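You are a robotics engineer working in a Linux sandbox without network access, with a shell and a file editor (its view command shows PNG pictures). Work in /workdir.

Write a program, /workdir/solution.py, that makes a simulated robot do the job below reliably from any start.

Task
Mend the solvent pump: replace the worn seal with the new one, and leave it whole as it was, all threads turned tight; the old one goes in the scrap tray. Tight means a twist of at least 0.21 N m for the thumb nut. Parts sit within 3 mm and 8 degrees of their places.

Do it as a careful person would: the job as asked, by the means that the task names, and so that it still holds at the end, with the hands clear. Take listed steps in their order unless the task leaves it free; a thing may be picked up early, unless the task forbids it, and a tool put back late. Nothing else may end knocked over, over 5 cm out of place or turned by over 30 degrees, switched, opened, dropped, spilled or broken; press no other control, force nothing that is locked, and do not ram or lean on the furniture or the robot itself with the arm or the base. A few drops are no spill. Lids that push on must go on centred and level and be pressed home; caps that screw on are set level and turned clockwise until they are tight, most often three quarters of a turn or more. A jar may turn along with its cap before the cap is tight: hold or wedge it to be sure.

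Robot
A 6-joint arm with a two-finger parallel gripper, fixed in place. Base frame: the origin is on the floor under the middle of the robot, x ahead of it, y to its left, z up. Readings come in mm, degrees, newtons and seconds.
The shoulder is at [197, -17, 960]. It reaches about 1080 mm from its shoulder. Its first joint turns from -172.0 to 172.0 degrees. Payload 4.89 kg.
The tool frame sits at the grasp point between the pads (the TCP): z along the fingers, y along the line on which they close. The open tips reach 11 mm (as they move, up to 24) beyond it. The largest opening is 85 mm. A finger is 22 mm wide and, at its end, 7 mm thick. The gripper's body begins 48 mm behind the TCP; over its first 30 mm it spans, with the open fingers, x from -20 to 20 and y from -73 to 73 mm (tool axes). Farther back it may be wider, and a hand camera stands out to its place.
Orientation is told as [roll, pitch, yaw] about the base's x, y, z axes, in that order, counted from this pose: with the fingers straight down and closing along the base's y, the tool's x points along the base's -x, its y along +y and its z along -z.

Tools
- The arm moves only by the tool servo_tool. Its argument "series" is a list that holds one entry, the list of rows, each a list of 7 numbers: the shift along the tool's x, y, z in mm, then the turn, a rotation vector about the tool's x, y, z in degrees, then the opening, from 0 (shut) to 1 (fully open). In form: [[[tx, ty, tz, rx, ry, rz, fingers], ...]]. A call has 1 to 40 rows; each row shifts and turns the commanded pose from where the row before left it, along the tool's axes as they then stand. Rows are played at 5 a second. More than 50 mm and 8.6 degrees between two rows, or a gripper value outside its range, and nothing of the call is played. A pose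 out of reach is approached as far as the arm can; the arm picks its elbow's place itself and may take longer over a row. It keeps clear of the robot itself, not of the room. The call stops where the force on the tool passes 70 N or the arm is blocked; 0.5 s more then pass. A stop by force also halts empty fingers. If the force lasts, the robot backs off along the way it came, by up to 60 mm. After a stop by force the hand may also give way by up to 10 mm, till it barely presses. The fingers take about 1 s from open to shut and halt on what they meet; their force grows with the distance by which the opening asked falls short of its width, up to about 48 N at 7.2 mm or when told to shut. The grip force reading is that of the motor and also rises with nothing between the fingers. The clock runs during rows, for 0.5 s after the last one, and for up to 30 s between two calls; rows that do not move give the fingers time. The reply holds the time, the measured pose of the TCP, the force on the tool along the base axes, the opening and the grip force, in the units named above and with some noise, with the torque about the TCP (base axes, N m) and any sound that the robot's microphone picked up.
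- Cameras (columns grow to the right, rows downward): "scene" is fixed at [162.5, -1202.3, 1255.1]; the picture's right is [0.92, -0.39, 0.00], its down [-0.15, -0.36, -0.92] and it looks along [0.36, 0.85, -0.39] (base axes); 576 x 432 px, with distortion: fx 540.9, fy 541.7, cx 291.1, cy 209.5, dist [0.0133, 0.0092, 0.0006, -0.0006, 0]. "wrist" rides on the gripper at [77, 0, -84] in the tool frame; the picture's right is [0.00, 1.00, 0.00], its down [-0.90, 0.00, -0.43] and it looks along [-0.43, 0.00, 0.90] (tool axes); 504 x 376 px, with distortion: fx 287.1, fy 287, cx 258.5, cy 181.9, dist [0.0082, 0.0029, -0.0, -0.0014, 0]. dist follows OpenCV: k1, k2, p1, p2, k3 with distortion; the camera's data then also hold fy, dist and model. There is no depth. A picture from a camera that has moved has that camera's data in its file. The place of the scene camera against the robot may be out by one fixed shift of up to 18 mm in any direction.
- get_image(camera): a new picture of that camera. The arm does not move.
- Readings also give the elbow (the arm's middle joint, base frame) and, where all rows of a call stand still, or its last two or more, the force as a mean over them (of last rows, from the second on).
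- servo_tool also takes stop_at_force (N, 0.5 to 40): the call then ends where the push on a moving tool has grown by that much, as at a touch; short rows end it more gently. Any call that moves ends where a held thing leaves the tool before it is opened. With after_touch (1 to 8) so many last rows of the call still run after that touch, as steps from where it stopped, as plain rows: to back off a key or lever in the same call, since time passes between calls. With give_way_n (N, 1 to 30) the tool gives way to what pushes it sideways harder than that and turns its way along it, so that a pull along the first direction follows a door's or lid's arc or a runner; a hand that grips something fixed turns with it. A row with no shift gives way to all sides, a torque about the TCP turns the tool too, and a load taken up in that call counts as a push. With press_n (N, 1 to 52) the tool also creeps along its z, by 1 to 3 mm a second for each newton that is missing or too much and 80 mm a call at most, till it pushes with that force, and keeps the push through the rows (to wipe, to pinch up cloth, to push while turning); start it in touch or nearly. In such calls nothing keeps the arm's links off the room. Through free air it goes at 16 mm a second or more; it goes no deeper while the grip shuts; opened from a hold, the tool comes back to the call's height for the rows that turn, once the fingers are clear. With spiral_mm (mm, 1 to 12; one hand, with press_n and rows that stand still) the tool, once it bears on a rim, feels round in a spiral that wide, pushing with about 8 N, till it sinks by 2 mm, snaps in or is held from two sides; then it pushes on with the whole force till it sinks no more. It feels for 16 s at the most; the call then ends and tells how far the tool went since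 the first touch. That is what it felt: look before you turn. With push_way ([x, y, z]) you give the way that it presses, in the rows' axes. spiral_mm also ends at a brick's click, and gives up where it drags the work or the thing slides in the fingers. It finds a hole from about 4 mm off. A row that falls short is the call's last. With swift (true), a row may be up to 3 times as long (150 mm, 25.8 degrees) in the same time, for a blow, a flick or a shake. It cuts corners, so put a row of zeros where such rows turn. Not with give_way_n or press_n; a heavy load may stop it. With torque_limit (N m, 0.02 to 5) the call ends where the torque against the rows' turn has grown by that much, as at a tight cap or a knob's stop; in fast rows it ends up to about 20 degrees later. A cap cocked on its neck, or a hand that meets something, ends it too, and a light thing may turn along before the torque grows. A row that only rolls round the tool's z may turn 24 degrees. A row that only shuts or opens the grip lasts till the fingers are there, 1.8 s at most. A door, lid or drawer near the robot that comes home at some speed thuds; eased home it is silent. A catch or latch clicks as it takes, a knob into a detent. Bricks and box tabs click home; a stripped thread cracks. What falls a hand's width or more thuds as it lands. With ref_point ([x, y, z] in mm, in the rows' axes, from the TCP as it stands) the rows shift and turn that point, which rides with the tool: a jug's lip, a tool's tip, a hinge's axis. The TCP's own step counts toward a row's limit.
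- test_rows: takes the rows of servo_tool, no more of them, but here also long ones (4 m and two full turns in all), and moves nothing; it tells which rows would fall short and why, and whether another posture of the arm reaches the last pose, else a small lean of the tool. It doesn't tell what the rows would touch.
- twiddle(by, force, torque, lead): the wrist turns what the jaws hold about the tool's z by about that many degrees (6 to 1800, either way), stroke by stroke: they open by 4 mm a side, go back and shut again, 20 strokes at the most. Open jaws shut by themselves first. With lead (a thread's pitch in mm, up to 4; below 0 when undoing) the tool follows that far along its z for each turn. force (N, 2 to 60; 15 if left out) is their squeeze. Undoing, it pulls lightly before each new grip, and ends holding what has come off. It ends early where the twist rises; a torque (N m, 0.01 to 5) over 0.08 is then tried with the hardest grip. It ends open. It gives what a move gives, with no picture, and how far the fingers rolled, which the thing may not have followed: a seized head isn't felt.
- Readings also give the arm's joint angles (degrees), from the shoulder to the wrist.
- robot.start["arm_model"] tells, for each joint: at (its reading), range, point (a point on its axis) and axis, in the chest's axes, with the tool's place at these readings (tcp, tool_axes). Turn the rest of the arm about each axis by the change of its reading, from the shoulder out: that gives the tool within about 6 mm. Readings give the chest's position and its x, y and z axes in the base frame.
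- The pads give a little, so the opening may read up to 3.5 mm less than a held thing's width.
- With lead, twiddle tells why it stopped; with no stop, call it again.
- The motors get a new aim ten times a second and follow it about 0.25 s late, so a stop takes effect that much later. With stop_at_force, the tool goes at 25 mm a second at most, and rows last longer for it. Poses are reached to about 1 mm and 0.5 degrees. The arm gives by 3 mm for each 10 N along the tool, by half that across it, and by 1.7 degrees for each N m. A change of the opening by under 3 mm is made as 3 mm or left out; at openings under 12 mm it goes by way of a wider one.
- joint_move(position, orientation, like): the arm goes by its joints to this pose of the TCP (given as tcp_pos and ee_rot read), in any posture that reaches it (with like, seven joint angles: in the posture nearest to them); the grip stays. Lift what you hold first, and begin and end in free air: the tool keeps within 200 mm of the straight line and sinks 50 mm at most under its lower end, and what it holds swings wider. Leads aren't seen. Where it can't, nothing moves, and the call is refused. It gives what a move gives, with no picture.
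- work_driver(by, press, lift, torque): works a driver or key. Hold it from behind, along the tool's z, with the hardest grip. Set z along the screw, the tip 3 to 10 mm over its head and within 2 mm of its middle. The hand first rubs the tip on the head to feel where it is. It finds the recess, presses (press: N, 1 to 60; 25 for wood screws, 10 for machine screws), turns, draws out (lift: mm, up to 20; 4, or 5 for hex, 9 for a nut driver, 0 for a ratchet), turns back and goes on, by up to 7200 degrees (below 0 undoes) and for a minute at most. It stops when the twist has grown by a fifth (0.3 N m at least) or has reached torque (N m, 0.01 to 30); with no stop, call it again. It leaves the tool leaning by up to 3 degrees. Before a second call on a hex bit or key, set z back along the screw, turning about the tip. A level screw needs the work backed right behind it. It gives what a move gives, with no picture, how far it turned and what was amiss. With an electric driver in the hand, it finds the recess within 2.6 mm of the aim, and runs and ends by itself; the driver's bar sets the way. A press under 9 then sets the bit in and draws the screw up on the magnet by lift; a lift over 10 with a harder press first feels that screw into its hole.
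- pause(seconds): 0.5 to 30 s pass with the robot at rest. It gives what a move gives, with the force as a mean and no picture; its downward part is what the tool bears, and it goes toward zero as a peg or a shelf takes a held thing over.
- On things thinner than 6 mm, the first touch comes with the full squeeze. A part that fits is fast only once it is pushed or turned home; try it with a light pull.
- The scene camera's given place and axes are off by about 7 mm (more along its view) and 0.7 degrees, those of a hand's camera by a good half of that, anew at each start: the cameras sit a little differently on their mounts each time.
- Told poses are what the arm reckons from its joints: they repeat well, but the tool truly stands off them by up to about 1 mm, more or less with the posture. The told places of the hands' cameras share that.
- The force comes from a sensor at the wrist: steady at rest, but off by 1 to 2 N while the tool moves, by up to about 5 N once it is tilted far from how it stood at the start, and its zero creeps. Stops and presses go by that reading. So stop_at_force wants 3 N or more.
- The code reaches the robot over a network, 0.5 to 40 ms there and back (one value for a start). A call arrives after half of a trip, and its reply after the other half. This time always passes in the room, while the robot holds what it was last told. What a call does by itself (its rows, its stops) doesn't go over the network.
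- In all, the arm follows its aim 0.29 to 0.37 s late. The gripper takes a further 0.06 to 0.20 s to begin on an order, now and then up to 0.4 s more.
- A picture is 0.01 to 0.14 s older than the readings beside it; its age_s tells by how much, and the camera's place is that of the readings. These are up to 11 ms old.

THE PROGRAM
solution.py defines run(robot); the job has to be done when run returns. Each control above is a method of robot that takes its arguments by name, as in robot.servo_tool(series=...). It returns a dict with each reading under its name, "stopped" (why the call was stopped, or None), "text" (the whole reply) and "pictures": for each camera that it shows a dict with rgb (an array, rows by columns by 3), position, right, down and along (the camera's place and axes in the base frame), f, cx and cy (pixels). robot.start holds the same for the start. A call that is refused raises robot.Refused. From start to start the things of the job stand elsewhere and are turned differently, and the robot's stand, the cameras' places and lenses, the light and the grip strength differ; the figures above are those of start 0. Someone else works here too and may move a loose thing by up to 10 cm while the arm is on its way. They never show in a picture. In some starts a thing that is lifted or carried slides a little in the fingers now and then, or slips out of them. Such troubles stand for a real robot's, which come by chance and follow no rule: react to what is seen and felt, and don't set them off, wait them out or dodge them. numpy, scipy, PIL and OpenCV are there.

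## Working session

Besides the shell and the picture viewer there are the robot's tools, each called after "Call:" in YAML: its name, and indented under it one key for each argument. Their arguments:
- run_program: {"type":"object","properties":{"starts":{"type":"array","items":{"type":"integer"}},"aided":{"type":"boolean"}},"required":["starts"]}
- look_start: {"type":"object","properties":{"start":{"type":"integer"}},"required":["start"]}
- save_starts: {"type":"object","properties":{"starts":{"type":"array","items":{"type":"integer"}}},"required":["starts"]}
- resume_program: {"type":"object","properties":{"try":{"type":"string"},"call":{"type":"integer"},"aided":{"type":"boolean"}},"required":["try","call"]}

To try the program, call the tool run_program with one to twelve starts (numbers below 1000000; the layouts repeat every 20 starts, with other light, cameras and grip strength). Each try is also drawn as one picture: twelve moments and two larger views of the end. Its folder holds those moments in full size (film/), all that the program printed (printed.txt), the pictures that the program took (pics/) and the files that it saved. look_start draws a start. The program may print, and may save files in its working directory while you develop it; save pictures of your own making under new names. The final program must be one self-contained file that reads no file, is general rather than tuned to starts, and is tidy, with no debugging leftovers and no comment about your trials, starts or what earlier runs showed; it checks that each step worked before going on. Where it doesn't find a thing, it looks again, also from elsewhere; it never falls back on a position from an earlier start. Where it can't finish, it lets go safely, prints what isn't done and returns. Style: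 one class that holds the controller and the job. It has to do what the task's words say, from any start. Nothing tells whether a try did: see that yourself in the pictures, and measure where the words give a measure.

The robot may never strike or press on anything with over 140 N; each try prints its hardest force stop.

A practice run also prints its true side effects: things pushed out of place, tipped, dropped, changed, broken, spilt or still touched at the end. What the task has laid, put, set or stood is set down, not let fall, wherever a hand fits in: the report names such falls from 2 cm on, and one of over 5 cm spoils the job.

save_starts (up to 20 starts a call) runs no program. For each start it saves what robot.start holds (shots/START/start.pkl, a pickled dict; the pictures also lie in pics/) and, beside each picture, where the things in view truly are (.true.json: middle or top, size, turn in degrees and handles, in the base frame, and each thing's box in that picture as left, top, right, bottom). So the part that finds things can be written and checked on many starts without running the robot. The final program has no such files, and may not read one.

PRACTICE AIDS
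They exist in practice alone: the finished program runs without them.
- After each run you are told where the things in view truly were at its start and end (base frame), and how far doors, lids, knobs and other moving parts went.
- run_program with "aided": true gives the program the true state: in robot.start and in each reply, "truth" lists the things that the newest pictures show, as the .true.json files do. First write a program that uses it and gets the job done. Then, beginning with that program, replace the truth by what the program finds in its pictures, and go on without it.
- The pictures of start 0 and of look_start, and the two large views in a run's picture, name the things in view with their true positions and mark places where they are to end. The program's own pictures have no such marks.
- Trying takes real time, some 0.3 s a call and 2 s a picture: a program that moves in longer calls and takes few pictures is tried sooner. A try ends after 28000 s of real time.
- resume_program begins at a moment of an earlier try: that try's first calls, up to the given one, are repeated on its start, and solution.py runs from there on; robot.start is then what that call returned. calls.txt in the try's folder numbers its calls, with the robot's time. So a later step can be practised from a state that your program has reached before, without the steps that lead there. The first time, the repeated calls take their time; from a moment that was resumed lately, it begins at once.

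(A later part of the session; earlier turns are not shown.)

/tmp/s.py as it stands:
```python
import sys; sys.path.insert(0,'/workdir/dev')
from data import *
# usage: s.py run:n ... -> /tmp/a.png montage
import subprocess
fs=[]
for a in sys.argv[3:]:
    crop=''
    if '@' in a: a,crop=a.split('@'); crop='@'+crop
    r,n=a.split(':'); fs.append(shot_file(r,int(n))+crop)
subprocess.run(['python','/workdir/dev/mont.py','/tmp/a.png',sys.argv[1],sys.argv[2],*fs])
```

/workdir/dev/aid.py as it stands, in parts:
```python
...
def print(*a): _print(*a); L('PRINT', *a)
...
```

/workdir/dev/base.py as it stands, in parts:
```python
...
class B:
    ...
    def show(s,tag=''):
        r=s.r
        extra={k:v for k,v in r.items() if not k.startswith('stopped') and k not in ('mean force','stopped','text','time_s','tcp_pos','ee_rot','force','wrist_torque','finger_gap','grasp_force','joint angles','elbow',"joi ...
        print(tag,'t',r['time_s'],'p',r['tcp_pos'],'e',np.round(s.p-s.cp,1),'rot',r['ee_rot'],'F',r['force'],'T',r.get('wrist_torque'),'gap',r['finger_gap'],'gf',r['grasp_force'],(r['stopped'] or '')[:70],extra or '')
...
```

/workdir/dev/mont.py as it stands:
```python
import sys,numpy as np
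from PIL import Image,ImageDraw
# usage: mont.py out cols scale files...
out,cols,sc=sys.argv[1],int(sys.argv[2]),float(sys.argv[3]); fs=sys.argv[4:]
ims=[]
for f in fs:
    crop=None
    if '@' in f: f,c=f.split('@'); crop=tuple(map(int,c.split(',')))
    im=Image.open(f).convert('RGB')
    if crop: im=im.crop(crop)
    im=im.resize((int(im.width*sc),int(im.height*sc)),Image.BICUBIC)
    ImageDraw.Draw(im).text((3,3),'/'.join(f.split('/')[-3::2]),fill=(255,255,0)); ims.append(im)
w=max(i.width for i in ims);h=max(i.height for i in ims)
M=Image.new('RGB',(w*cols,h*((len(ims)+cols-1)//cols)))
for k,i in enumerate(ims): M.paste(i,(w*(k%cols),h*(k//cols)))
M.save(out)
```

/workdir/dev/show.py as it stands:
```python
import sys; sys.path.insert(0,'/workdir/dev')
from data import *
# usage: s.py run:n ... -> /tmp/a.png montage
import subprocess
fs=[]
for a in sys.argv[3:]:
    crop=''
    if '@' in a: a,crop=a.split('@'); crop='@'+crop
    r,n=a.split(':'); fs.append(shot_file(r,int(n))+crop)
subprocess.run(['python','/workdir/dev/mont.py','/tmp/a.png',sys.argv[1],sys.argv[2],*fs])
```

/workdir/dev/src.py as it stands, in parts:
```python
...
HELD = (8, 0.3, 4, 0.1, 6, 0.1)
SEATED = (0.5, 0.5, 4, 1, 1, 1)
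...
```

```bash
cd /workdir && cat > dev/lg.sh <<'E'
#!/bin/bash
# lg.sh run [from-pattern]: the decisions of a run
sed -n "/${2:-=====}/,\$p" /workdir/runs/$1/log.txt | grep -E "^(=====|PRINT|TOSS|FIT|GRASP|PARK|SEATED|INTRAY|HELD|SIGHT.*False|END|Trace)" | cut -c1-150
E
chmod +x dev/lg.sh; dev/lg.sh 016_start60; echo; dev/lg.sh 016_start65 "scrap worn"
```

```text
===== measure_pump 
===== survey 
===== take_off right thumb nut
PARK right thumb nut [70.0, 140.0, 0.0] 90 0
===== take_off left thumb nut
PARK left thumb nut [50.0, -140.0, 0.0] 90 0
===== take_off clamp bar
PARK clamp bar [70.0, 260.0, 0.0] 0 0
===== take_off pump head
PARK pump head [110.0, 80.0, 0.0] -90 0
===== scrap worn seal
TOSS worn seal [12.1, 112.6, 0.0] -45
PRINT Setback: tossed on purpose.
INTRAY False
SEATED worn seal False
FIT worn seal reach 220 None true tilt None err None
FIT worn seal reach 220 ('f', [163.6, -128.1, 31.3], 'tilt', 16, 'match', np.float32(0.37)) true tilt None err None
FIT worn seal reach 40 ('f', [165.7, -128.5, 23.3], 'tilt', 4, 'match', np.float32(0.4)) true tilt None err None
GRASP worn seal off [0.0, 0.0, 20.0] yaw 18 lean 0 w 24.0 cost 0.0 room 9.8
PRINT Setback: the fingers did not close on the worn seal.
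INTRAY False
SEATED worn seal False
FIT worn seal reach 220 ('R', [190.6, -58.4, 0.0], 'tilt', 0, 'match', np.float32(0.38)) true tilt None err None
FIT worn seal reach 40 ('f', [195.8, -61.8, 32.6], 'tilt', 7, 'match', np.float32(0.4)) true tilt None err None
GRASP worn seal off [0.0, 0.0, 20.0] yaw 68 lean 0 w 24.2 cost 0.2 room 4.2
PRINT Setback: the fingers met something on their way to the worn seal.
INTRAY False
SEATED worn seal False
FIT worn seal reach 220 ('f', [214.5, -63.0, 28.8], 'tilt', 5, 'match', np.float32(0.4)) true tilt None err None
FIT worn seal reach 40 ('f', [211.1, -63.4, 17.3], 'tilt', 9, 'match', np.float32(0.43)) true tilt None err None
GRASP worn seal off [-0.0, -0.1, 20.0] yaw -7 lean 0 w 24.2 cost 2.8 room 5.7
PRINT Setback: the fingers met something on their way to the worn seal.
INTRAY False
SEATED worn seal False
FIT worn seal reach 220 ('f', [225.1, -63.9, 31.4], 'tilt', 12, 'match', np.float32(0.41)) true tilt None err None
FIT worn seal reach 40 ('f', [227.5, -63.4, 29.8], 'tilt', 5, 'match', np.float32(0.44)) true tilt None err None
GRASP worn seal off [0.0, 0.0, 20.0] yaw -3 lean 0 w 24.7 cost 2.2 room 9.6
PRINT Setback: the fingers met something on their way to the worn seal.
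INTRAY False
SEATED worn seal False
FIT worn seal reach 220 ('f', [236.9, -63.5, 28.1], 'tilt', 2, 'match', np.float32(0.42)) true tilt None err None
FIT worn seal reach 40 ('R', [233.4, -64.4, 0.0], 'tilt', 0, 'match', np.float32(0.41)) true tilt None err None
GRASP worn seal off [-5.0, -0.0, 20.0] yaw 18 lean 0 w 24.0 cost 5.7 room -3.3
PRINT Setback: the fingers did not close on the worn seal.
===== withdraw 
PRINT Not done: put the worn seal in the scrap tray; put on the new seal; put on the pump head; put on the clamp bar; put on the right thumb nut; put 
END t 598.2

===== scrap worn seal
TOSS worn seal [57.6, -119.2, 0.0] 35
PRINT Setback: tossed on purpose.
INTRAY False
SEATED worn seal False
FIT worn seal reach 220 ('f', [22.4, -224.3, 11.2], 'tilt', 89, 'match', np.float32(0.79)) true tilt 90 err 1.7
FIT worn seal reach 40 ('f', [22.3, -224.2, 11.5], 'tilt', 92, 'match', np.float32(0.89)) true tilt 90 err 1.6
GRASP worn seal off [-0.0, 0.0, 20.0] yaw 84 lean 0 w 12.6 cost 1.5 room 12.6
INTRAY True
===== put_on new seal
GRASP new seal off [-0.0, -0.0, 20.0] yaw 50 lean 0 w 24.0 cost 0.8 room 14.6
TOSS new seal [16.8, -121.8, 0.0] -45
PRINT Setback: tossed on purpose.
SEATED new seal False
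FIT new seal reach 220 ('R', [-122.1, -167.9, 12.0], 'tilt', 90, 'match', np.float32(0.82)) true tilt 90 err 2.6
FIT new seal reach 40 ('R', [-133.8, -172.1, 12.0], 'tilt', 90, 'match', np.float32(0.67)) true tilt 90 err 2.3
GRASP new seal off [0.0, -0.0, 20.0] yaw 22 lean -30 w 24.0 cost 75.0 room 12.1
PARK new seal [140.0, 170.0, 0.0] 270 35
SEATED new seal False
FIT new seal reach 220 ('R', [140.4, 171.3, 12.0], 'tilt', 180, 'match', np.float32(0.99)) true tilt 0 err 1.2
FIT new seal reach 40 ('R', [140.5, 171.3, -0.0], 'tilt', 0, 'match', np.float32(0.72)) true tilt 0 err 1.3
GRASP new seal off [-0.0, -0.0, 20.0] yaw -73 lean 0 w 24.0 cost 1.3 room 8.6
HELD new seal tool [-0.2, 0.4, 25.7] expected [0.2, -0.2, -25.5]
SEATED new seal True
===== put_on pump head
GRASP pump head off [-0.0, 0.0, 20.0] yaw -90 lean 0 w 44.0 cost 0.1 room 20.8
TOSS pump head [71.1, -122.6, 0.0] 35
PRINT Setback: tossed on purpose.
SEATED pump head False
FIT pump head reach 220 ('R', [92.2, -131.0, -0.7], 'tilt', 0, 'match', np.float32(0.95)) true tilt 0 err 1.6
FIT pump head reach 40 ('f', [92.1, -131.2, 0.1], 'tilt', 0, 'match', np.float32(0.75)) true tilt 0 err 1.8
GRASP pump head off [0.0, 0.0, 20.0] yaw 57 lean 0 w 44.0 cost 0.0 room 17.3
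PARK pump head [50.0, 160.0, 0.0] 90 0
SEATED pump head False
FIT pump head reach 220 ('f', [51.3, 159.2, 0.1], 'tilt', 0, 'match', np.float32(0.9)) true tilt 0 err 1.2
FIT pump head reach 40 ('f', [51.5, 159.1, -0.1], 'tilt', 0, 'match', np.float32(0.7)) true tilt 0 err 1.2
GRASP pump head off [0.0, 0.0, 20.0] yaw 117 lean 0 w 44.0 cost 0.2 room 25.4
PARK pump head [60.0, 150.0, 0.0] 90 0
SEATED pump head False
FIT pump head reach 220 ('f', [61.7, 150.7, -0.2], 'tilt', 0, 'match', np.float32(0.89)) true tilt 0 err 1.3
FIT pump head reach 40 ('f', [62.0, 150.5, 0.1], 'tilt', 0, 'match', np.float32(0.72)) true tilt 0 err 1.7
GRASP pump head off [0.0, -0.0, 20.0] yaw 125 lean 0 w 44.0 cost 0.3 room 31.6
PARK pump head [70.0, 160.0, 0.0] 90 0
SEATED pump head False
FIT pump head reach 220 ('f', [71.2, 160.9, 0.1], 'tilt', 0, 'match', np.float32(0.9)) true tilt 0 err 1.8
FIT pump head reach 40 ('R', [71.0, 160.6, -0.7], 'tilt', 0, 'match', np.float32(0.7)) true tilt 0 err 1.4
GRASP pump head off [-0.0, -0.0, 20.0] yaw -129 lean 0 w 44.0 cost 0.0 room 24.6
HELD pump head tool [-0.1, 0.3, 41.5] expected [0.4, -0.3, -41.0]
SEATED pump head True
===== put_on clamp bar
GRASP clamp bar off [0.0, 0.0, 20.0] yaw -90 lean 0 w 28.0 cost 0.0 room 24.1
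TOSS clamp bar [54.9, 169.7, 0.0] -45
PRINT Setback: tossed on purpose.
SEATED clamp bar False
FIT clamp bar reach 220 ('R', [41.6, 109.3, 0.0], 'tilt', 0, 'match', np.float32(0.99)) true tilt 180 err 1.6
FIT clamp bar reach 40 ('R', [41.3, 109.4, -0.0], 'tilt', 0, 'match', np.float32(0.95)) true tilt 180 err 1.3
GRASP clamp bar off [-0.0, 0.0, 20.0] yaw 172 lean 0 w 28.0 cost 0.0 room -2.0
PRINT Setback: the fingers met something on their way to the clamp bar.
GRASP clamp bar off [-0.0, 0.0, 20.0] yaw 172 lean 0 w 28.0 cost 0.0 room -2.0
PRINT Setback: the fingers met something on their way to the clamp bar.
GRASP clamp bar off [-0.0, 0.0, 20.0] yaw 172 lean 0 w 28.0 cost 0.0 room -2.0
SIGHT clamp bar reach 10 False  171.6 err None
PRINT Setback: the clamp bar is no longer where it was.
SIGHT clamp bar reach 130 False  171.6 err None
GRASP clamp bar off [0.0, 0.0, 20.0] yaw 172 lean 0 w 28.0 cost 0.0 room -2.0
PRINT Setback: the fingers met something on their way to the clamp bar.
GRASP clamp bar off [0.0, 0.0, 20.0] yaw 172 lean 0 w 28.0 cost 0.0 room -2.0
SIGHT clamp bar reach 10 False  171.6 err None
PRINT Setback: the clamp bar is no longer where it was.
===== withdraw 
PRINT Not done: put on the clamp bar; put on the right thumb nut; put on the left thumb nut; tighten the right thumb nut; tighten the left thumb nut.
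END t 1074.4
```

```bash
cd /workdir && grep -n -B4 "fingers met something" runs/016_start65/log.txt | head -6 | cut -c1-220; python - <<'E'
import json,subprocess
a=[]
for run,idx in (('016_start60',(1,2)),('016_start65',(3,7,15))):
    F=[json.loads(l) for l in open(f'/workdir/runs/{run}/fits.jsonl')]
    print(run,[(k,f['name'],f['reach']) for k,f in enumerate(F)])
    for k in idx[-1:] if run[-1]=='0' else idx: a+=[f'{run}:{n}' for n in F[k]['pics']]
subprocess.run(['python','dev/show.py','3','0.85']+a)
E
```

```text
534-#452 servo 5  t 999.8 [507.1, -240.6, 935.7] [0.0, -0.1, 171.8] j6 144.6 F [0.7, 0.4, 0.5] Tz 0.0 gap 42.1 0.1 
535-#453 servo 5  t 1001.4 [506.8, -240.4, 813.3] [-0.1, -0.2, 171.4] j6 145.0 F [0.4, 1.7, 0.7] Tz 0.0 gap 42.1 0.0 
536-#454 servo 2  t 1002.5 [506.9, -240.4, 790.8] [-0.1, -0.1, 171.4] j6 145.0 F [0.3, 2.0, 1.3] Tz 0.0 gap 42.1 0.0 
537-#455 servo 6 {'stop_at_force': 6} t 1003.9 [507.2, -239.8, 778.4] [0.0, -0.1, 171.4] j6 145.1 F [-0.4, 1.9, -0.2] Tz 0.01 gap 42.1 0.2 stopped in row 5: the force on the tool changed by as much as was asked; the comm
538:PRINT Setback: the fingers met something on their way to the clamp bar.
--
016_start60 [(0, 'worn seal', 220), (1, 'worn seal', 220), (2, 'worn seal', 40), (3, 'worn seal', 220), (4, 'worn seal', 40), (5, 'worn seal', 220), (6, 'worn seal', 40), (7, 'worn seal', 220), (8, 'worn seal', 40), (9, 'worn seal', 220), (10, 'worn seal', 40)]
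016_start65 [(0, 'worn seal', 220), (1, 'worn seal', 40), (2, 'new seal', 220), (3, 'new seal', 40), (4, 'new seal', 220), (5, 'new seal', 40), (6, 'pump head', 220), (7, 'pump head', 40), (8, 'pump head', 220), (9, 'pump head', 40), (10, 'pump head', 220), (11, 'pump head', 40), (12, 'pump head', 220), (13, 'pump head', 40), (14, 'clamp bar', 220), (15, 'clamp bar', 40)]
```

View /tmp/a.png

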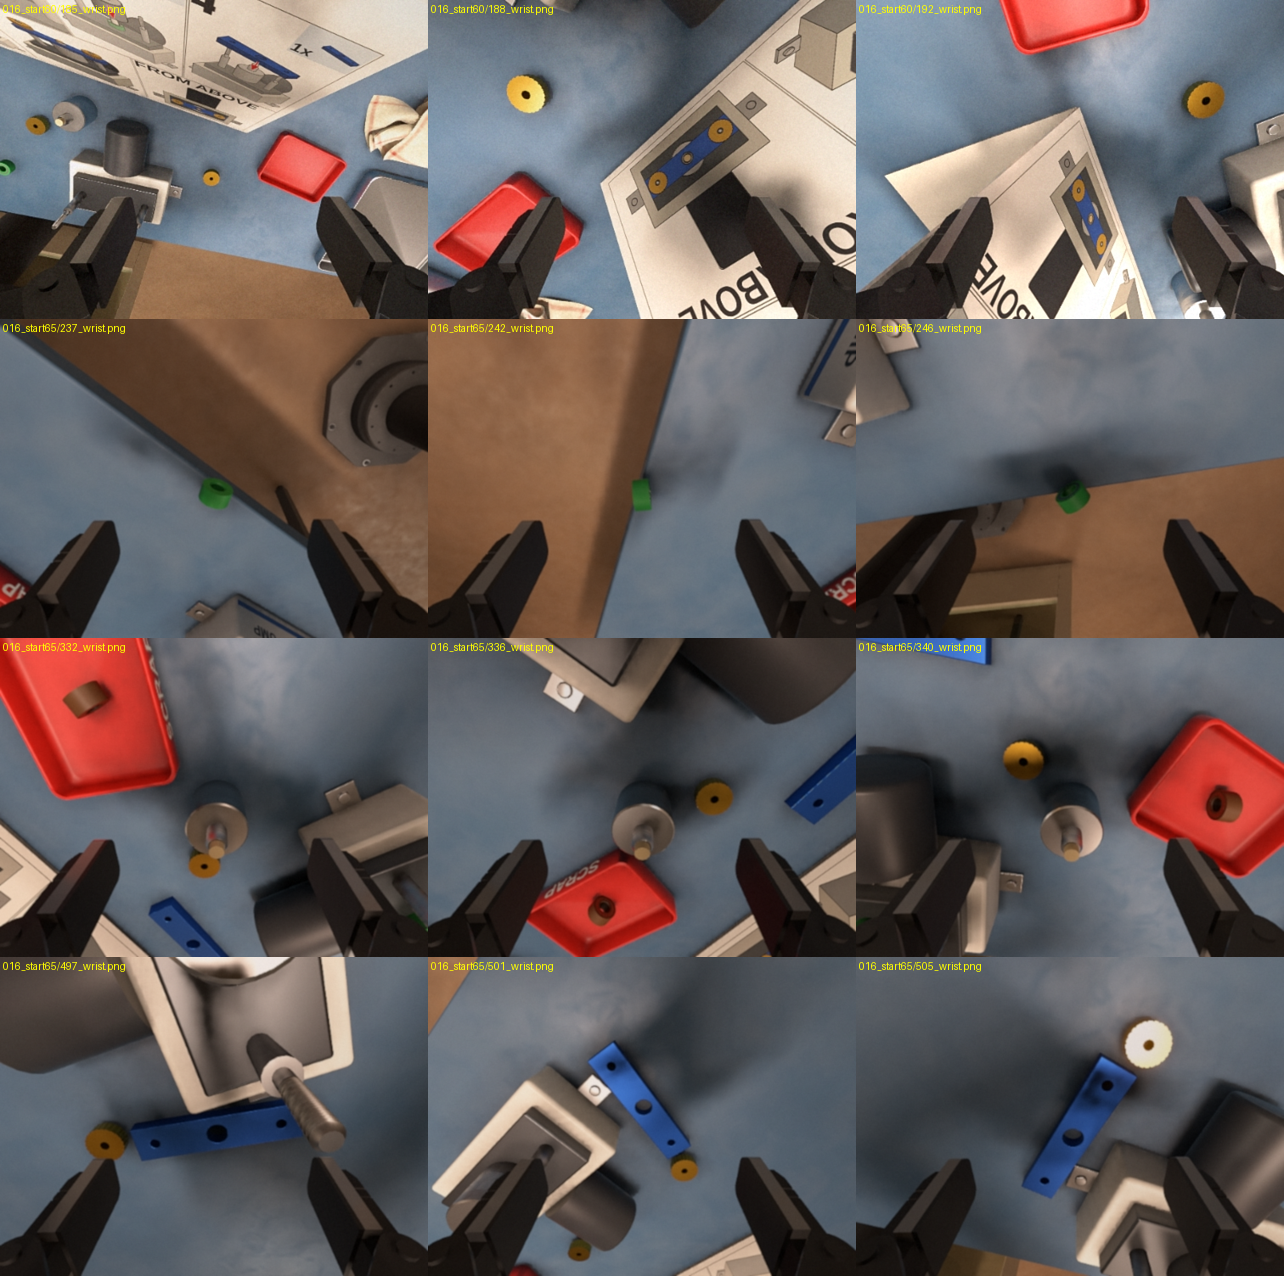

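```bash
cd /workdir && wc -l dev/*.py && sed -n 1,330p dev/src.py
```

```text
    72 dev/aid.py
    61 dev/base.py
    13 dev/crops.py
    23 dev/data.py
    13 dev/drops.py
    18 dev/e1.py
    18 dev/e2.py
    27 dev/e3.py
    45 dev/e4.py
    28 dev/e5.py
    52 dev/e6.py
    14 dev/e7.py
    22 dev/e8.py
    32 dev/lab1.py
    24 dev/lab2.py
    16 dev/mont.py
    10 dev/show.py
  1129 dev/src.py
   811 dev/src_v1.py
   820 dev/src_v2.py
   919 dev/src_v3a.py
   151 dev/vis.py
  4318 total
"""Mends the solvent pump: the thumb nuts, clamp bar and head come off, the worn seal goes in the scrap tray,
the new seal goes on the plunger, and the pump is put together and tightened again.

Units are mm, degrees, N and N m. The pump's frame has its origin on the bench under the plunger, its first axis
towards the motor and its second along the clamp bar. A part's place is the middle of its underside.
"""
from itertools import product
from types import SimpleNamespace

import cv2
import numpy as np
from scipy.ndimage import distance_transform_edt, map_coordinates
from scipy.optimize import least_squares
from scipy.spatial import KDTree
from scipy.spatial.transform import Rotation

# The arm
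FINGERS_DOWN = np.diag([-1.0, 1.0, -1.0])
FULL_OPENING = 85.0
JAW_PLAY = 14.0             # how much wider than a part the jaws open for it
FINGER_REACH = 23.5         # from the TCP to the tips of fingers that hold a part
FINGER_WIDTH = 22.0
ARM_OFFSET = 133.0          # from the first joint's axis sideways to the arm's plane
ARM_LENGTH = 795.0          # from the shoulder to the forearm's end, the elbow still a little bent
WRIST_OFFSET = 100.0
WRIST_LENGTH = 242.0
STROKE = 332.0              # one turn of the wrist, from near one end of its range to near the other
LEANS = (0, -15, 15, -30, 35, -45)      # of the hand; a positive one lowers the camera's side

# The pump
USUAL_BENCH_HEIGHT = 740.0
STUD_SPAN = 47.0
STUD_TOP = 132.0
PITCH = 1.0
THREAD_LENGTH = 6.0
TIGHT = 0.35
# Base, plate, motor, plunger and studs as blocks: the middle and half size along the first two axes, and the top
PUMP_BLOCKS = [(0, 0, 45, 75, 45), (0, 0, 28, 62, 60), (80, 0, 35, 27, 57), (0, 0, 5, 5, 86),
               (0, -STUD_SPAN, 4, 4, STUD_TOP), (0, STUD_SPAN, 4, 4, STUD_TOP)]

# The job
CARRY_HEIGHT = 195.0
SURVEY_HEIGHT = 340.0
LEAFLET_DEPTH = 170.0       # from this far behind the pump on, the leaflet may stand
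LEAFLET_HEIGHT = 290.0
ATTEMPTS = 6
MAP_CELL = 4.0
MAP_CORNER = np.array([-260.0, -560.0])
MAP_SIZE = (190, 280)


class Mishap(Exception):
    """A step went wrong in a way that another attempt may put right."""


# ---------------------------------------------------------------- geometry

def unit(vectors):
    return vectors / np.linalg.norm(vectors, axis=-1, keepdims=True)


def wrap(angle):
    return (angle + 180.0) % 360.0 - 180.0


def ramp(values, zero, one):
    return np.clip((values - zero) / (one - zero), 0.0, 1.0)


def up(height):
    return np.array([0.0, 0.0, height])


def turned(vector):
    return Rotation.from_rotvec(vector, degrees=True).as_matrix()


def turn_of(matrix):
    return Rotation.from_matrix(matrix).as_rotvec(degrees=True)


def heading_of(frame):
    return np.degrees(np.arctan2(-frame[0, 1], frame[1, 1]))


def hand_frame(yaw, lean=0.0):
    """The fingers close along its second axis, and its third runs back along them."""
    return turned(up(yaw)) @ turned((0, -lean, 0))


def tilt_of(frame):
    return np.degrees(np.arccos(np.clip(frame[2, 2], -1, 1)))


def circle(radius, count, height=0.0):
    angles = np.linspace(0, 2 * np.pi, count, endpoint=False)
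    return np.c_[radius * np.cos(angles), radius * np.sin(angles), np.full(count, height)]


def lattice(firsts, seconds, height):
    return np.array([(first, second, height) for first in firsts for second in seconds], float)


def hand_outline(opening):
    """The points of the hand that come nearest to its surroundings, from the TCP and in the hand's frame."""
    half = opening / 2
    sections = [(11, half + 7, -FINGER_REACH), (8, half + 10, -15), (8, half + 10, 0), (13, half + 22, 17),
                (13, half + 29, 23), (20, 10, 48), (20, 30, 48), (13, 70, 60)]
    return np.vstack([lattice((-x, 0, x), (-y, y), z) for x, y, z in sections] +
                     [circle(45, 8, 80), lattice((-100, -77, -55), (-25, 0, 25), 68)])


# ---------------------------------------------------------------- what the things look like

def edge_points(points, along, face, other_face):
    """Points on edges, each with the edge's direction and the normals of the two faces that meet there."""
    return np.stack(np.broadcast_arrays(points, along, face, other_face), 1).astype(float)


def rim(radius, height, facing=1, flat=False, at=(0, 0, 0)):
    """The edge round a face that looks up or down; a flat one, such as a hole's, shows only with that face."""
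    outward = circle(1, int(12 + 2 * radius))
    return edge_points(at + up(height) + radius * outward, np.cross(up(1), outward),
                       up(facing), up(facing) if flat else outward)


def flanks(radius, low, high):
    """Lines along a cylinder, of which the two on its outline show."""
    outward = circle(1, 24)
    return np.vstack([edge_points(up(height) + radius * outward, up(1), outward @ turned(up(7.5)), outward @ turned(up(-7.5)))
                      for height in np.linspace(low, high, int(high - low) // 3 + 3)[1:-1]])


def box(halves, middle, corner=2.0):
    axes = np.eye(3)
    return np.vstack([edge_points(middle + (axes[b] * one + axes[c] * other) * halves +
                                  np.outer(np.linspace(-1, 1, int(halves[a]) // 4 + 6), axes[a] * (halves[a] - corner)),
                                  axes[a], axes[b] * one, axes[c] * other)
                      for a, b, c in ((0, 1, 2), (1, 2, 0), (2, 0, 1)) for one in (-1, 1) for other in (-1, 1)])


def round_part(radius, height, colour, body, details, **handling):
    """Probes are points that should show a colour; the body is those edges that make the outline."""
    return dict(radius=radius, half_length=0.0, height=height, colour=colour, headings=[0.0],
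                probes=[(colour, circle(radius - 1.5, 12, height)), ("bench", circle(radius + 6, 16, height))],
                body=np.vstack(body), edges=np.vstack(body + details), **handling)


def seal_part(colour, spring_radii):
    return round_part(12, 12, colour, [rim(12, 12), rim(11.9, 0, -1), flanks(12, 0, 12)],
                      [rim(5.3, 0, -1, flat=True)] + [rim(radius, 12, flat=True) for radius in (5.3, *spring_radii)],
                      sided=bool(spring_radii), core=1.0, middle=6, hold=26, squeeze=5, seat=60, entry=90)


# sided: it matters which way up it is; hold: the TCP over its underside; squeeze: how far the jaws are told to close
# beyond its width; seat, entry: the heights at which it sits on the pump and begins to go on
WORN_SEAL, NEW_SEAL = seal_part("warm", ()), seal_part("green", (7.3, 9.9))
NUT = round_part(14, 15, "warm", [rim(13.7, 15), rim(13.7, 5.3, -1), flanks(13.7, 5, 15)],
                 [rim(3, 15, flat=True), rim(3, 0, -1, flat=True), rim(6, 0, -1, flat=True)],
                 sided=True, core=1.0, middle=10, hold=27, squeeze=6, seat=112, entry=STUD_TOP)
HEAD = round_part(22, 40, "not bench", [rim(21.2, 40), rim(22, 0.7, -1), flanks(22, 0, 40), rim(4.8, 62), flanks(5.5, 46, 58)],
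                  [], sided=True, core=0.72, middle=20, hold=40, squeeze=8, seat=60, entry=90)
BAR_BODY = box(np.array([62, 14, 6]), up(6))
BAR = dict(radius=14, half_length=48.0, height=12, middle=6.0, colour="navy", headings=range(0, 180, 4),
           probes=[("navy", lattice((-25, 25, -56, -36, -14, 14, 36, 56), (-9, 9), 12)),
                   ("bench", np.vstack([lattice((-50, -20, 20, 50), (-22, 22), 12), lattice((-69, 69), (-7, 7), 12)]))],
           body=BAR_BODY,
           edges=np.vstack([BAR_BODY] + [rim(radius, 6 + 6 * facing, facing, True, (along, 0, 0)) for facing in (-1, 1)
                                         for radius, along in ((7.5, 0), (3.6, -STUD_SPAN), (3.6, STUD_SPAN))]),
           sided=False, core=1.0, hold=26, squeeze=8, seat=100, entry=STUD_TOP)
TRAY_BOX = box(np.array([60, 45, 12.5]), up(12.5), 10)
TRAY = dict(radius=45, half_length=15.0, height=25, headings=range(0, 180, 6),
            probes=[("red", lattice((0, -52, -26, 26, 52), (0, -37, 37), 20)),
                    ("bench", np.vstack([lattice((-40, 0, 40), (-57, 57), 20), lattice((-72, 72), (-25, 0, 25), 20)]))],
            edges=TRAY_BOX[TRAY_BOX[:, 0, 2] == 25])
PUMP_PROBES = [("brass", lattice((0, -7, 7), (STUD_SPAN, STUD_SPAN - 7, STUD_SPAN + 7), 121)),
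               ("brass", lattice((0, -7, 7), (-STUD_SPAN, -STUD_SPAN - 7, -STUD_SPAN + 7), 121)),
               ("navy", lattice((-10, 10), (-26, -16, 16, 26), 108)),
               ("pale", lattice((-38, 38), (-65, 65), 38)),
               ("bench", np.vstack([lattice((-85,), (-100, -50, 0, 50, 100), 0), lattice((-40, 40), (-130, 130), 0)]))]
PUMP_EDGES = np.vstack([rim(13.75, 127, at=(0, side * STUD_SPAN, 0)) for side in (-1, 1)] + [rim(4.8, 122)] +
                       [edge_points(lattice((-14, 14), (-30, -24, -18, -12, 12, 18, 24, 30), 112), (0, 1, 0), up(1), up(1))])


# How a part is free to shift and turn
LYING = (8, 8, 0.1, 0.1, 0.1, 6)
PROPPED = (4, 4, 4, 6, 6, 6)
HELD = (8, 0.3, 4, 0.1, 6, 0.1)
SEATED = (0.5, 0.5, 4, 1, 1, 1)


# ---------------------------------------------------------------- pictures

def colours(rgb):
    """For each colour that matters, how surely each pixel shows it, from 0 to 1."""
    red, green, blue = np.moveaxis(rgb, -1, 0)
    total = red + green + blue + 15
    blueness, redness = (blue - red) / total, (red - green) / total
    greenness = ramp((green - np.maximum(red, blue)) / total, 0.02, 0.08)
    bench = ramp(blueness, -0.01, 0.04) * ramp(blueness, 0.3, 0.22) * (1 - greenness)
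    return {"brass": ramp((green - blue) / total, 0.12, 0.2) * ramp(redness, -0.02, 0.02) * ramp(redness, 0.34, 0.26),
            "warm": ramp(blueness, -0.04, -0.12) * ramp((green - blue) / total, 0.02, 0.06) * (1 - greenness),
            "navy": ramp(blueness, 0.2, 0.3),
            "green": cv2.dilate(greenness, np.ones((3, 3), np.uint8)),
            "red": ramp((red - np.maximum(green, blue)) / total, 0.2, 0.3) * ramp(abs(green - blue) / total, 0.12, 0.07),
            "pale": ramp(total, 150, 300) * ramp(blueness, -0.2, -0.12) * ramp(blueness, 0.06, 0.02),
            "bench": bench,
            "not bench": 1 - bench}


def make_view(picture):
    rgb = cv2.GaussianBlur(picture["rgb"].astype(np.float32), (0, 0), 0.8)
    axes = Rotation.from_matrix(np.array([picture["right"], picture["down"], picture["along"]], float).T).as_matrix()
    lens = np.array([[picture["f"], 0, picture["cx"]], [0, picture.get("fy", picture["f"]), picture["cy"]], [0, 0, 1.0]])
    return SimpleNamespace(rgb=rgb, colours=colours(rgb), eye=np.array(picture["position"], float), axes=axes,
                           lens=lens, dist=np.array(picture.get("dist", np.zeros(5)), float))


def remounted(view, mount):
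    """The view with its camera shifted and turned, in the camera's own axes, by the six numbers of the mount."""
    return SimpleNamespace(**{**vars(view), "eye": view.eye + view.axes @ mount[:3], "axes": view.axes @ turned(mount[3:])})


def project(view, points):
    local = (points - view.eye) @ view.axes
    x, y = np.moveaxis(np.clip(local[..., :2] / np.maximum(local[..., 2:], 1e-3), -2, 2), -1, 0)
    k1, k2, p1, p2, k3 = view.dist
    r2 = x * x + y * y
    radial = 1 + r2 * (k1 + r2 * (k2 + r2 * k3))
    bent = np.stack([x * radial + 2 * p1 * x * y + p2 * (r2 + 2 * x * x),
                     y * radial + 2 * p2 * x * y + p1 * (r2 + 2 * y * y)], -1)
    return bent * np.diag(view.lens)[:2] + view.lens[:2, 2]


def on_level(view, pixels, height):
    """Where the rays through the pixels meet a level plane."""
    flat = cv2.undistortPoints(pixels.reshape(-1, 1, 2).astype(float), view.lens, view.dist).reshape(-1, 2)
    rays = np.c_[flat, np.ones(len(flat))] @ view.axes.T
    return view.eye + rays * ((height - view.eye[2]) / np.minimum(rays[:, 2:], -1e-3))


def sample(image, pixels, outside=0.0):
    if image.ndim == 3:
        return np.stack([sample(image[..., channel], pixels, outside) for channel in range(image.shape[2])], -1)
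    return map_coordinates(image, [pixels[..., 1], pixels[..., 0]], order=1, cval=outside)


def candidates(view, probes, headings, around, reach, apart):
    """Up to four (score, place, heading), level with a point and near it, at which the probes show their colours."""
    colour, anchor = probes[0][0], probes[0][1][0]
    pixels = np.argwhere(view.colours[colour] > 0.5)[:, ::-1]
    seeds = on_level(view, pixels, around[2] + anchor[2]) if len(pixels) else np.empty((0, 3))
    seeds = seeds[np.linalg.norm((seeds - around)[:, :2], axis=1) < reach + np.linalg.norm(anchor[:2])]
    seeds = np.unique(np.c_[np.round(seeds[:, :2] / 2) * 2, seeds[:, 2].round(3)], axis=0)
    seeds = seeds[::1 + len(seeds) * len(headings) // 100000]
    table = []
    for heading in headings:
        frame = turned(up(heading))
        places = seeds - frame @ anchor
        shares = [sample(view.colours[name], project(view, places[:, None] + points @ frame.T)).mean(1)
                  for name, points in probes]
        table.append(np.c_[np.prod(0.1 + 0.9 * np.array(shares), axis=0), places, np.full(len(places), heading)])
    table, found = np.vstack(table), []
    table = table[np.linalg.norm(table[:, 1:4] - around, axis=1) < reach]
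    while len(table) and len(found) < 4:
        best = table[table[:, 0].argmax()]
        near = np.linalg.norm(table[:, 1:4] - best[1:4], axis=1) < apart
        turns = wrap(2 * (table[:, 4] - best[4])) / 2
        alike = near & (table[:, 0] >= 0.97 * best[0]) & (abs(turns) < 15)
        found.append((best[0], table[alike, 1:4].mean(0), best[4] + turns[alike].mean()))
        table = table[~near]
    return found


def drawn(view, edges, place, frame):
    """The view, the pixels on which a thing's edges fall in it, and the direction across the edge at each."""
    points = place + edges[:, 0] @ frame.T
    pixels = project(view, points)
    along = unit(project(view, points + 0.2 * edges[:, 1] @ frame.T) - pixels + 1e-9)
    return view, pixels, np.c_[-along[:, 1], along[:, 0]]


def step_across(view, pixels, across):
    """How much the colour changes across each pixel, and how much that is for the brightness there."""
    one, other = sample(view.rgb, pixels + 0.8 * across, np.nan), sample(view.rgb, pixels - 0.8 * across, np.nan)
    change = np.linalg.norm(one - other, axis=-1)
    return np.nan_to_num(change), np.nan_to_num(change / (np.linalg.norm(one + other, axis=-1) / 2 + 60))


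def best_shift(view, pixels, across, reach):
    steps = np.arange(-reach, reach + 1.0)
    shifts = np.stack(np.meshgrid(steps, steps), -1).reshape(-1, 2)
    contrast = step_across(view, pixels + shifts[:, None], across)[1]
    return shifts[np.sqrt(np.minimum(contrast, 0.25)).mean(1).argmax()]


def nearest_edges(view, pixels, across, reach):
    """For each pixel, the clearest edge near it in the picture, and how clear that is."""
    steps = np.arange(-reach, reach + 0.01, 0.125)
    change, contrast = step_across(view, pixels[:, None] + steps[:, None] * across[:, None], across[:, None])
    peaks = np.zeros_like(change)
    peaks[:, 1:-1] = contrast[:, 1:-1] * (change[:, 1:-1] >= np.maximum(change[:, 2:], change[:, :-2]))
    best = (np.sqrt(peaks) * np.exp(-(steps / reach) ** 2)).argmax(1)
    return pixels + steps[best, None] * across, ramp(peaks[np.arange(len(best)), best], 0.025, 0.1)


def fit_edges(draw, start, slack, search):
    """Adjusts the numbers that draw takes, each by about its slack, until the drawn edges lie on those pictured.

    Gives the share of the edges that then match, and the numbers."""
    values = np.array(start, float)
    for reach, search, tolerance in ((2.0, search, 8.0), (3.0, 0, 0.6), (2.5, 0, 0.6), (2.0, 0, 0.6), (1.5, 0, 0.6)):
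        sights = draw(values)
        found = [nearest_edges(view, pixels + best_shift(view, pixels, across, search), across, reach)
                 for view, pixels, across in sights]
        goals, clarity = (np.concatenate(column) for column in zip(*found))
        across = np.vstack([sight[2] for sight in sights])

        def misses(trial):
            return ((np.vstack([sight[1] for sight in draw(trial)]) - goals) * across).sum(1)

        for _ in range(3):
            weights = np.sqrt(clarity / (1 + (misses(values) / tolerance) ** 2))
            values = least_squares(lambda trial: np.r_[weights * misses(trial), 2 * (trial - start) / slack],
                                   values, method="lm", max_nfev=3 * (len(values) + 1)).x
    return np.mean(clarity * (abs(misses(values)) < 1.0)), values


def showing(edges, eye):
    """Those of a thing's edges that show to an eye at this point of the thing's own frame."""
```

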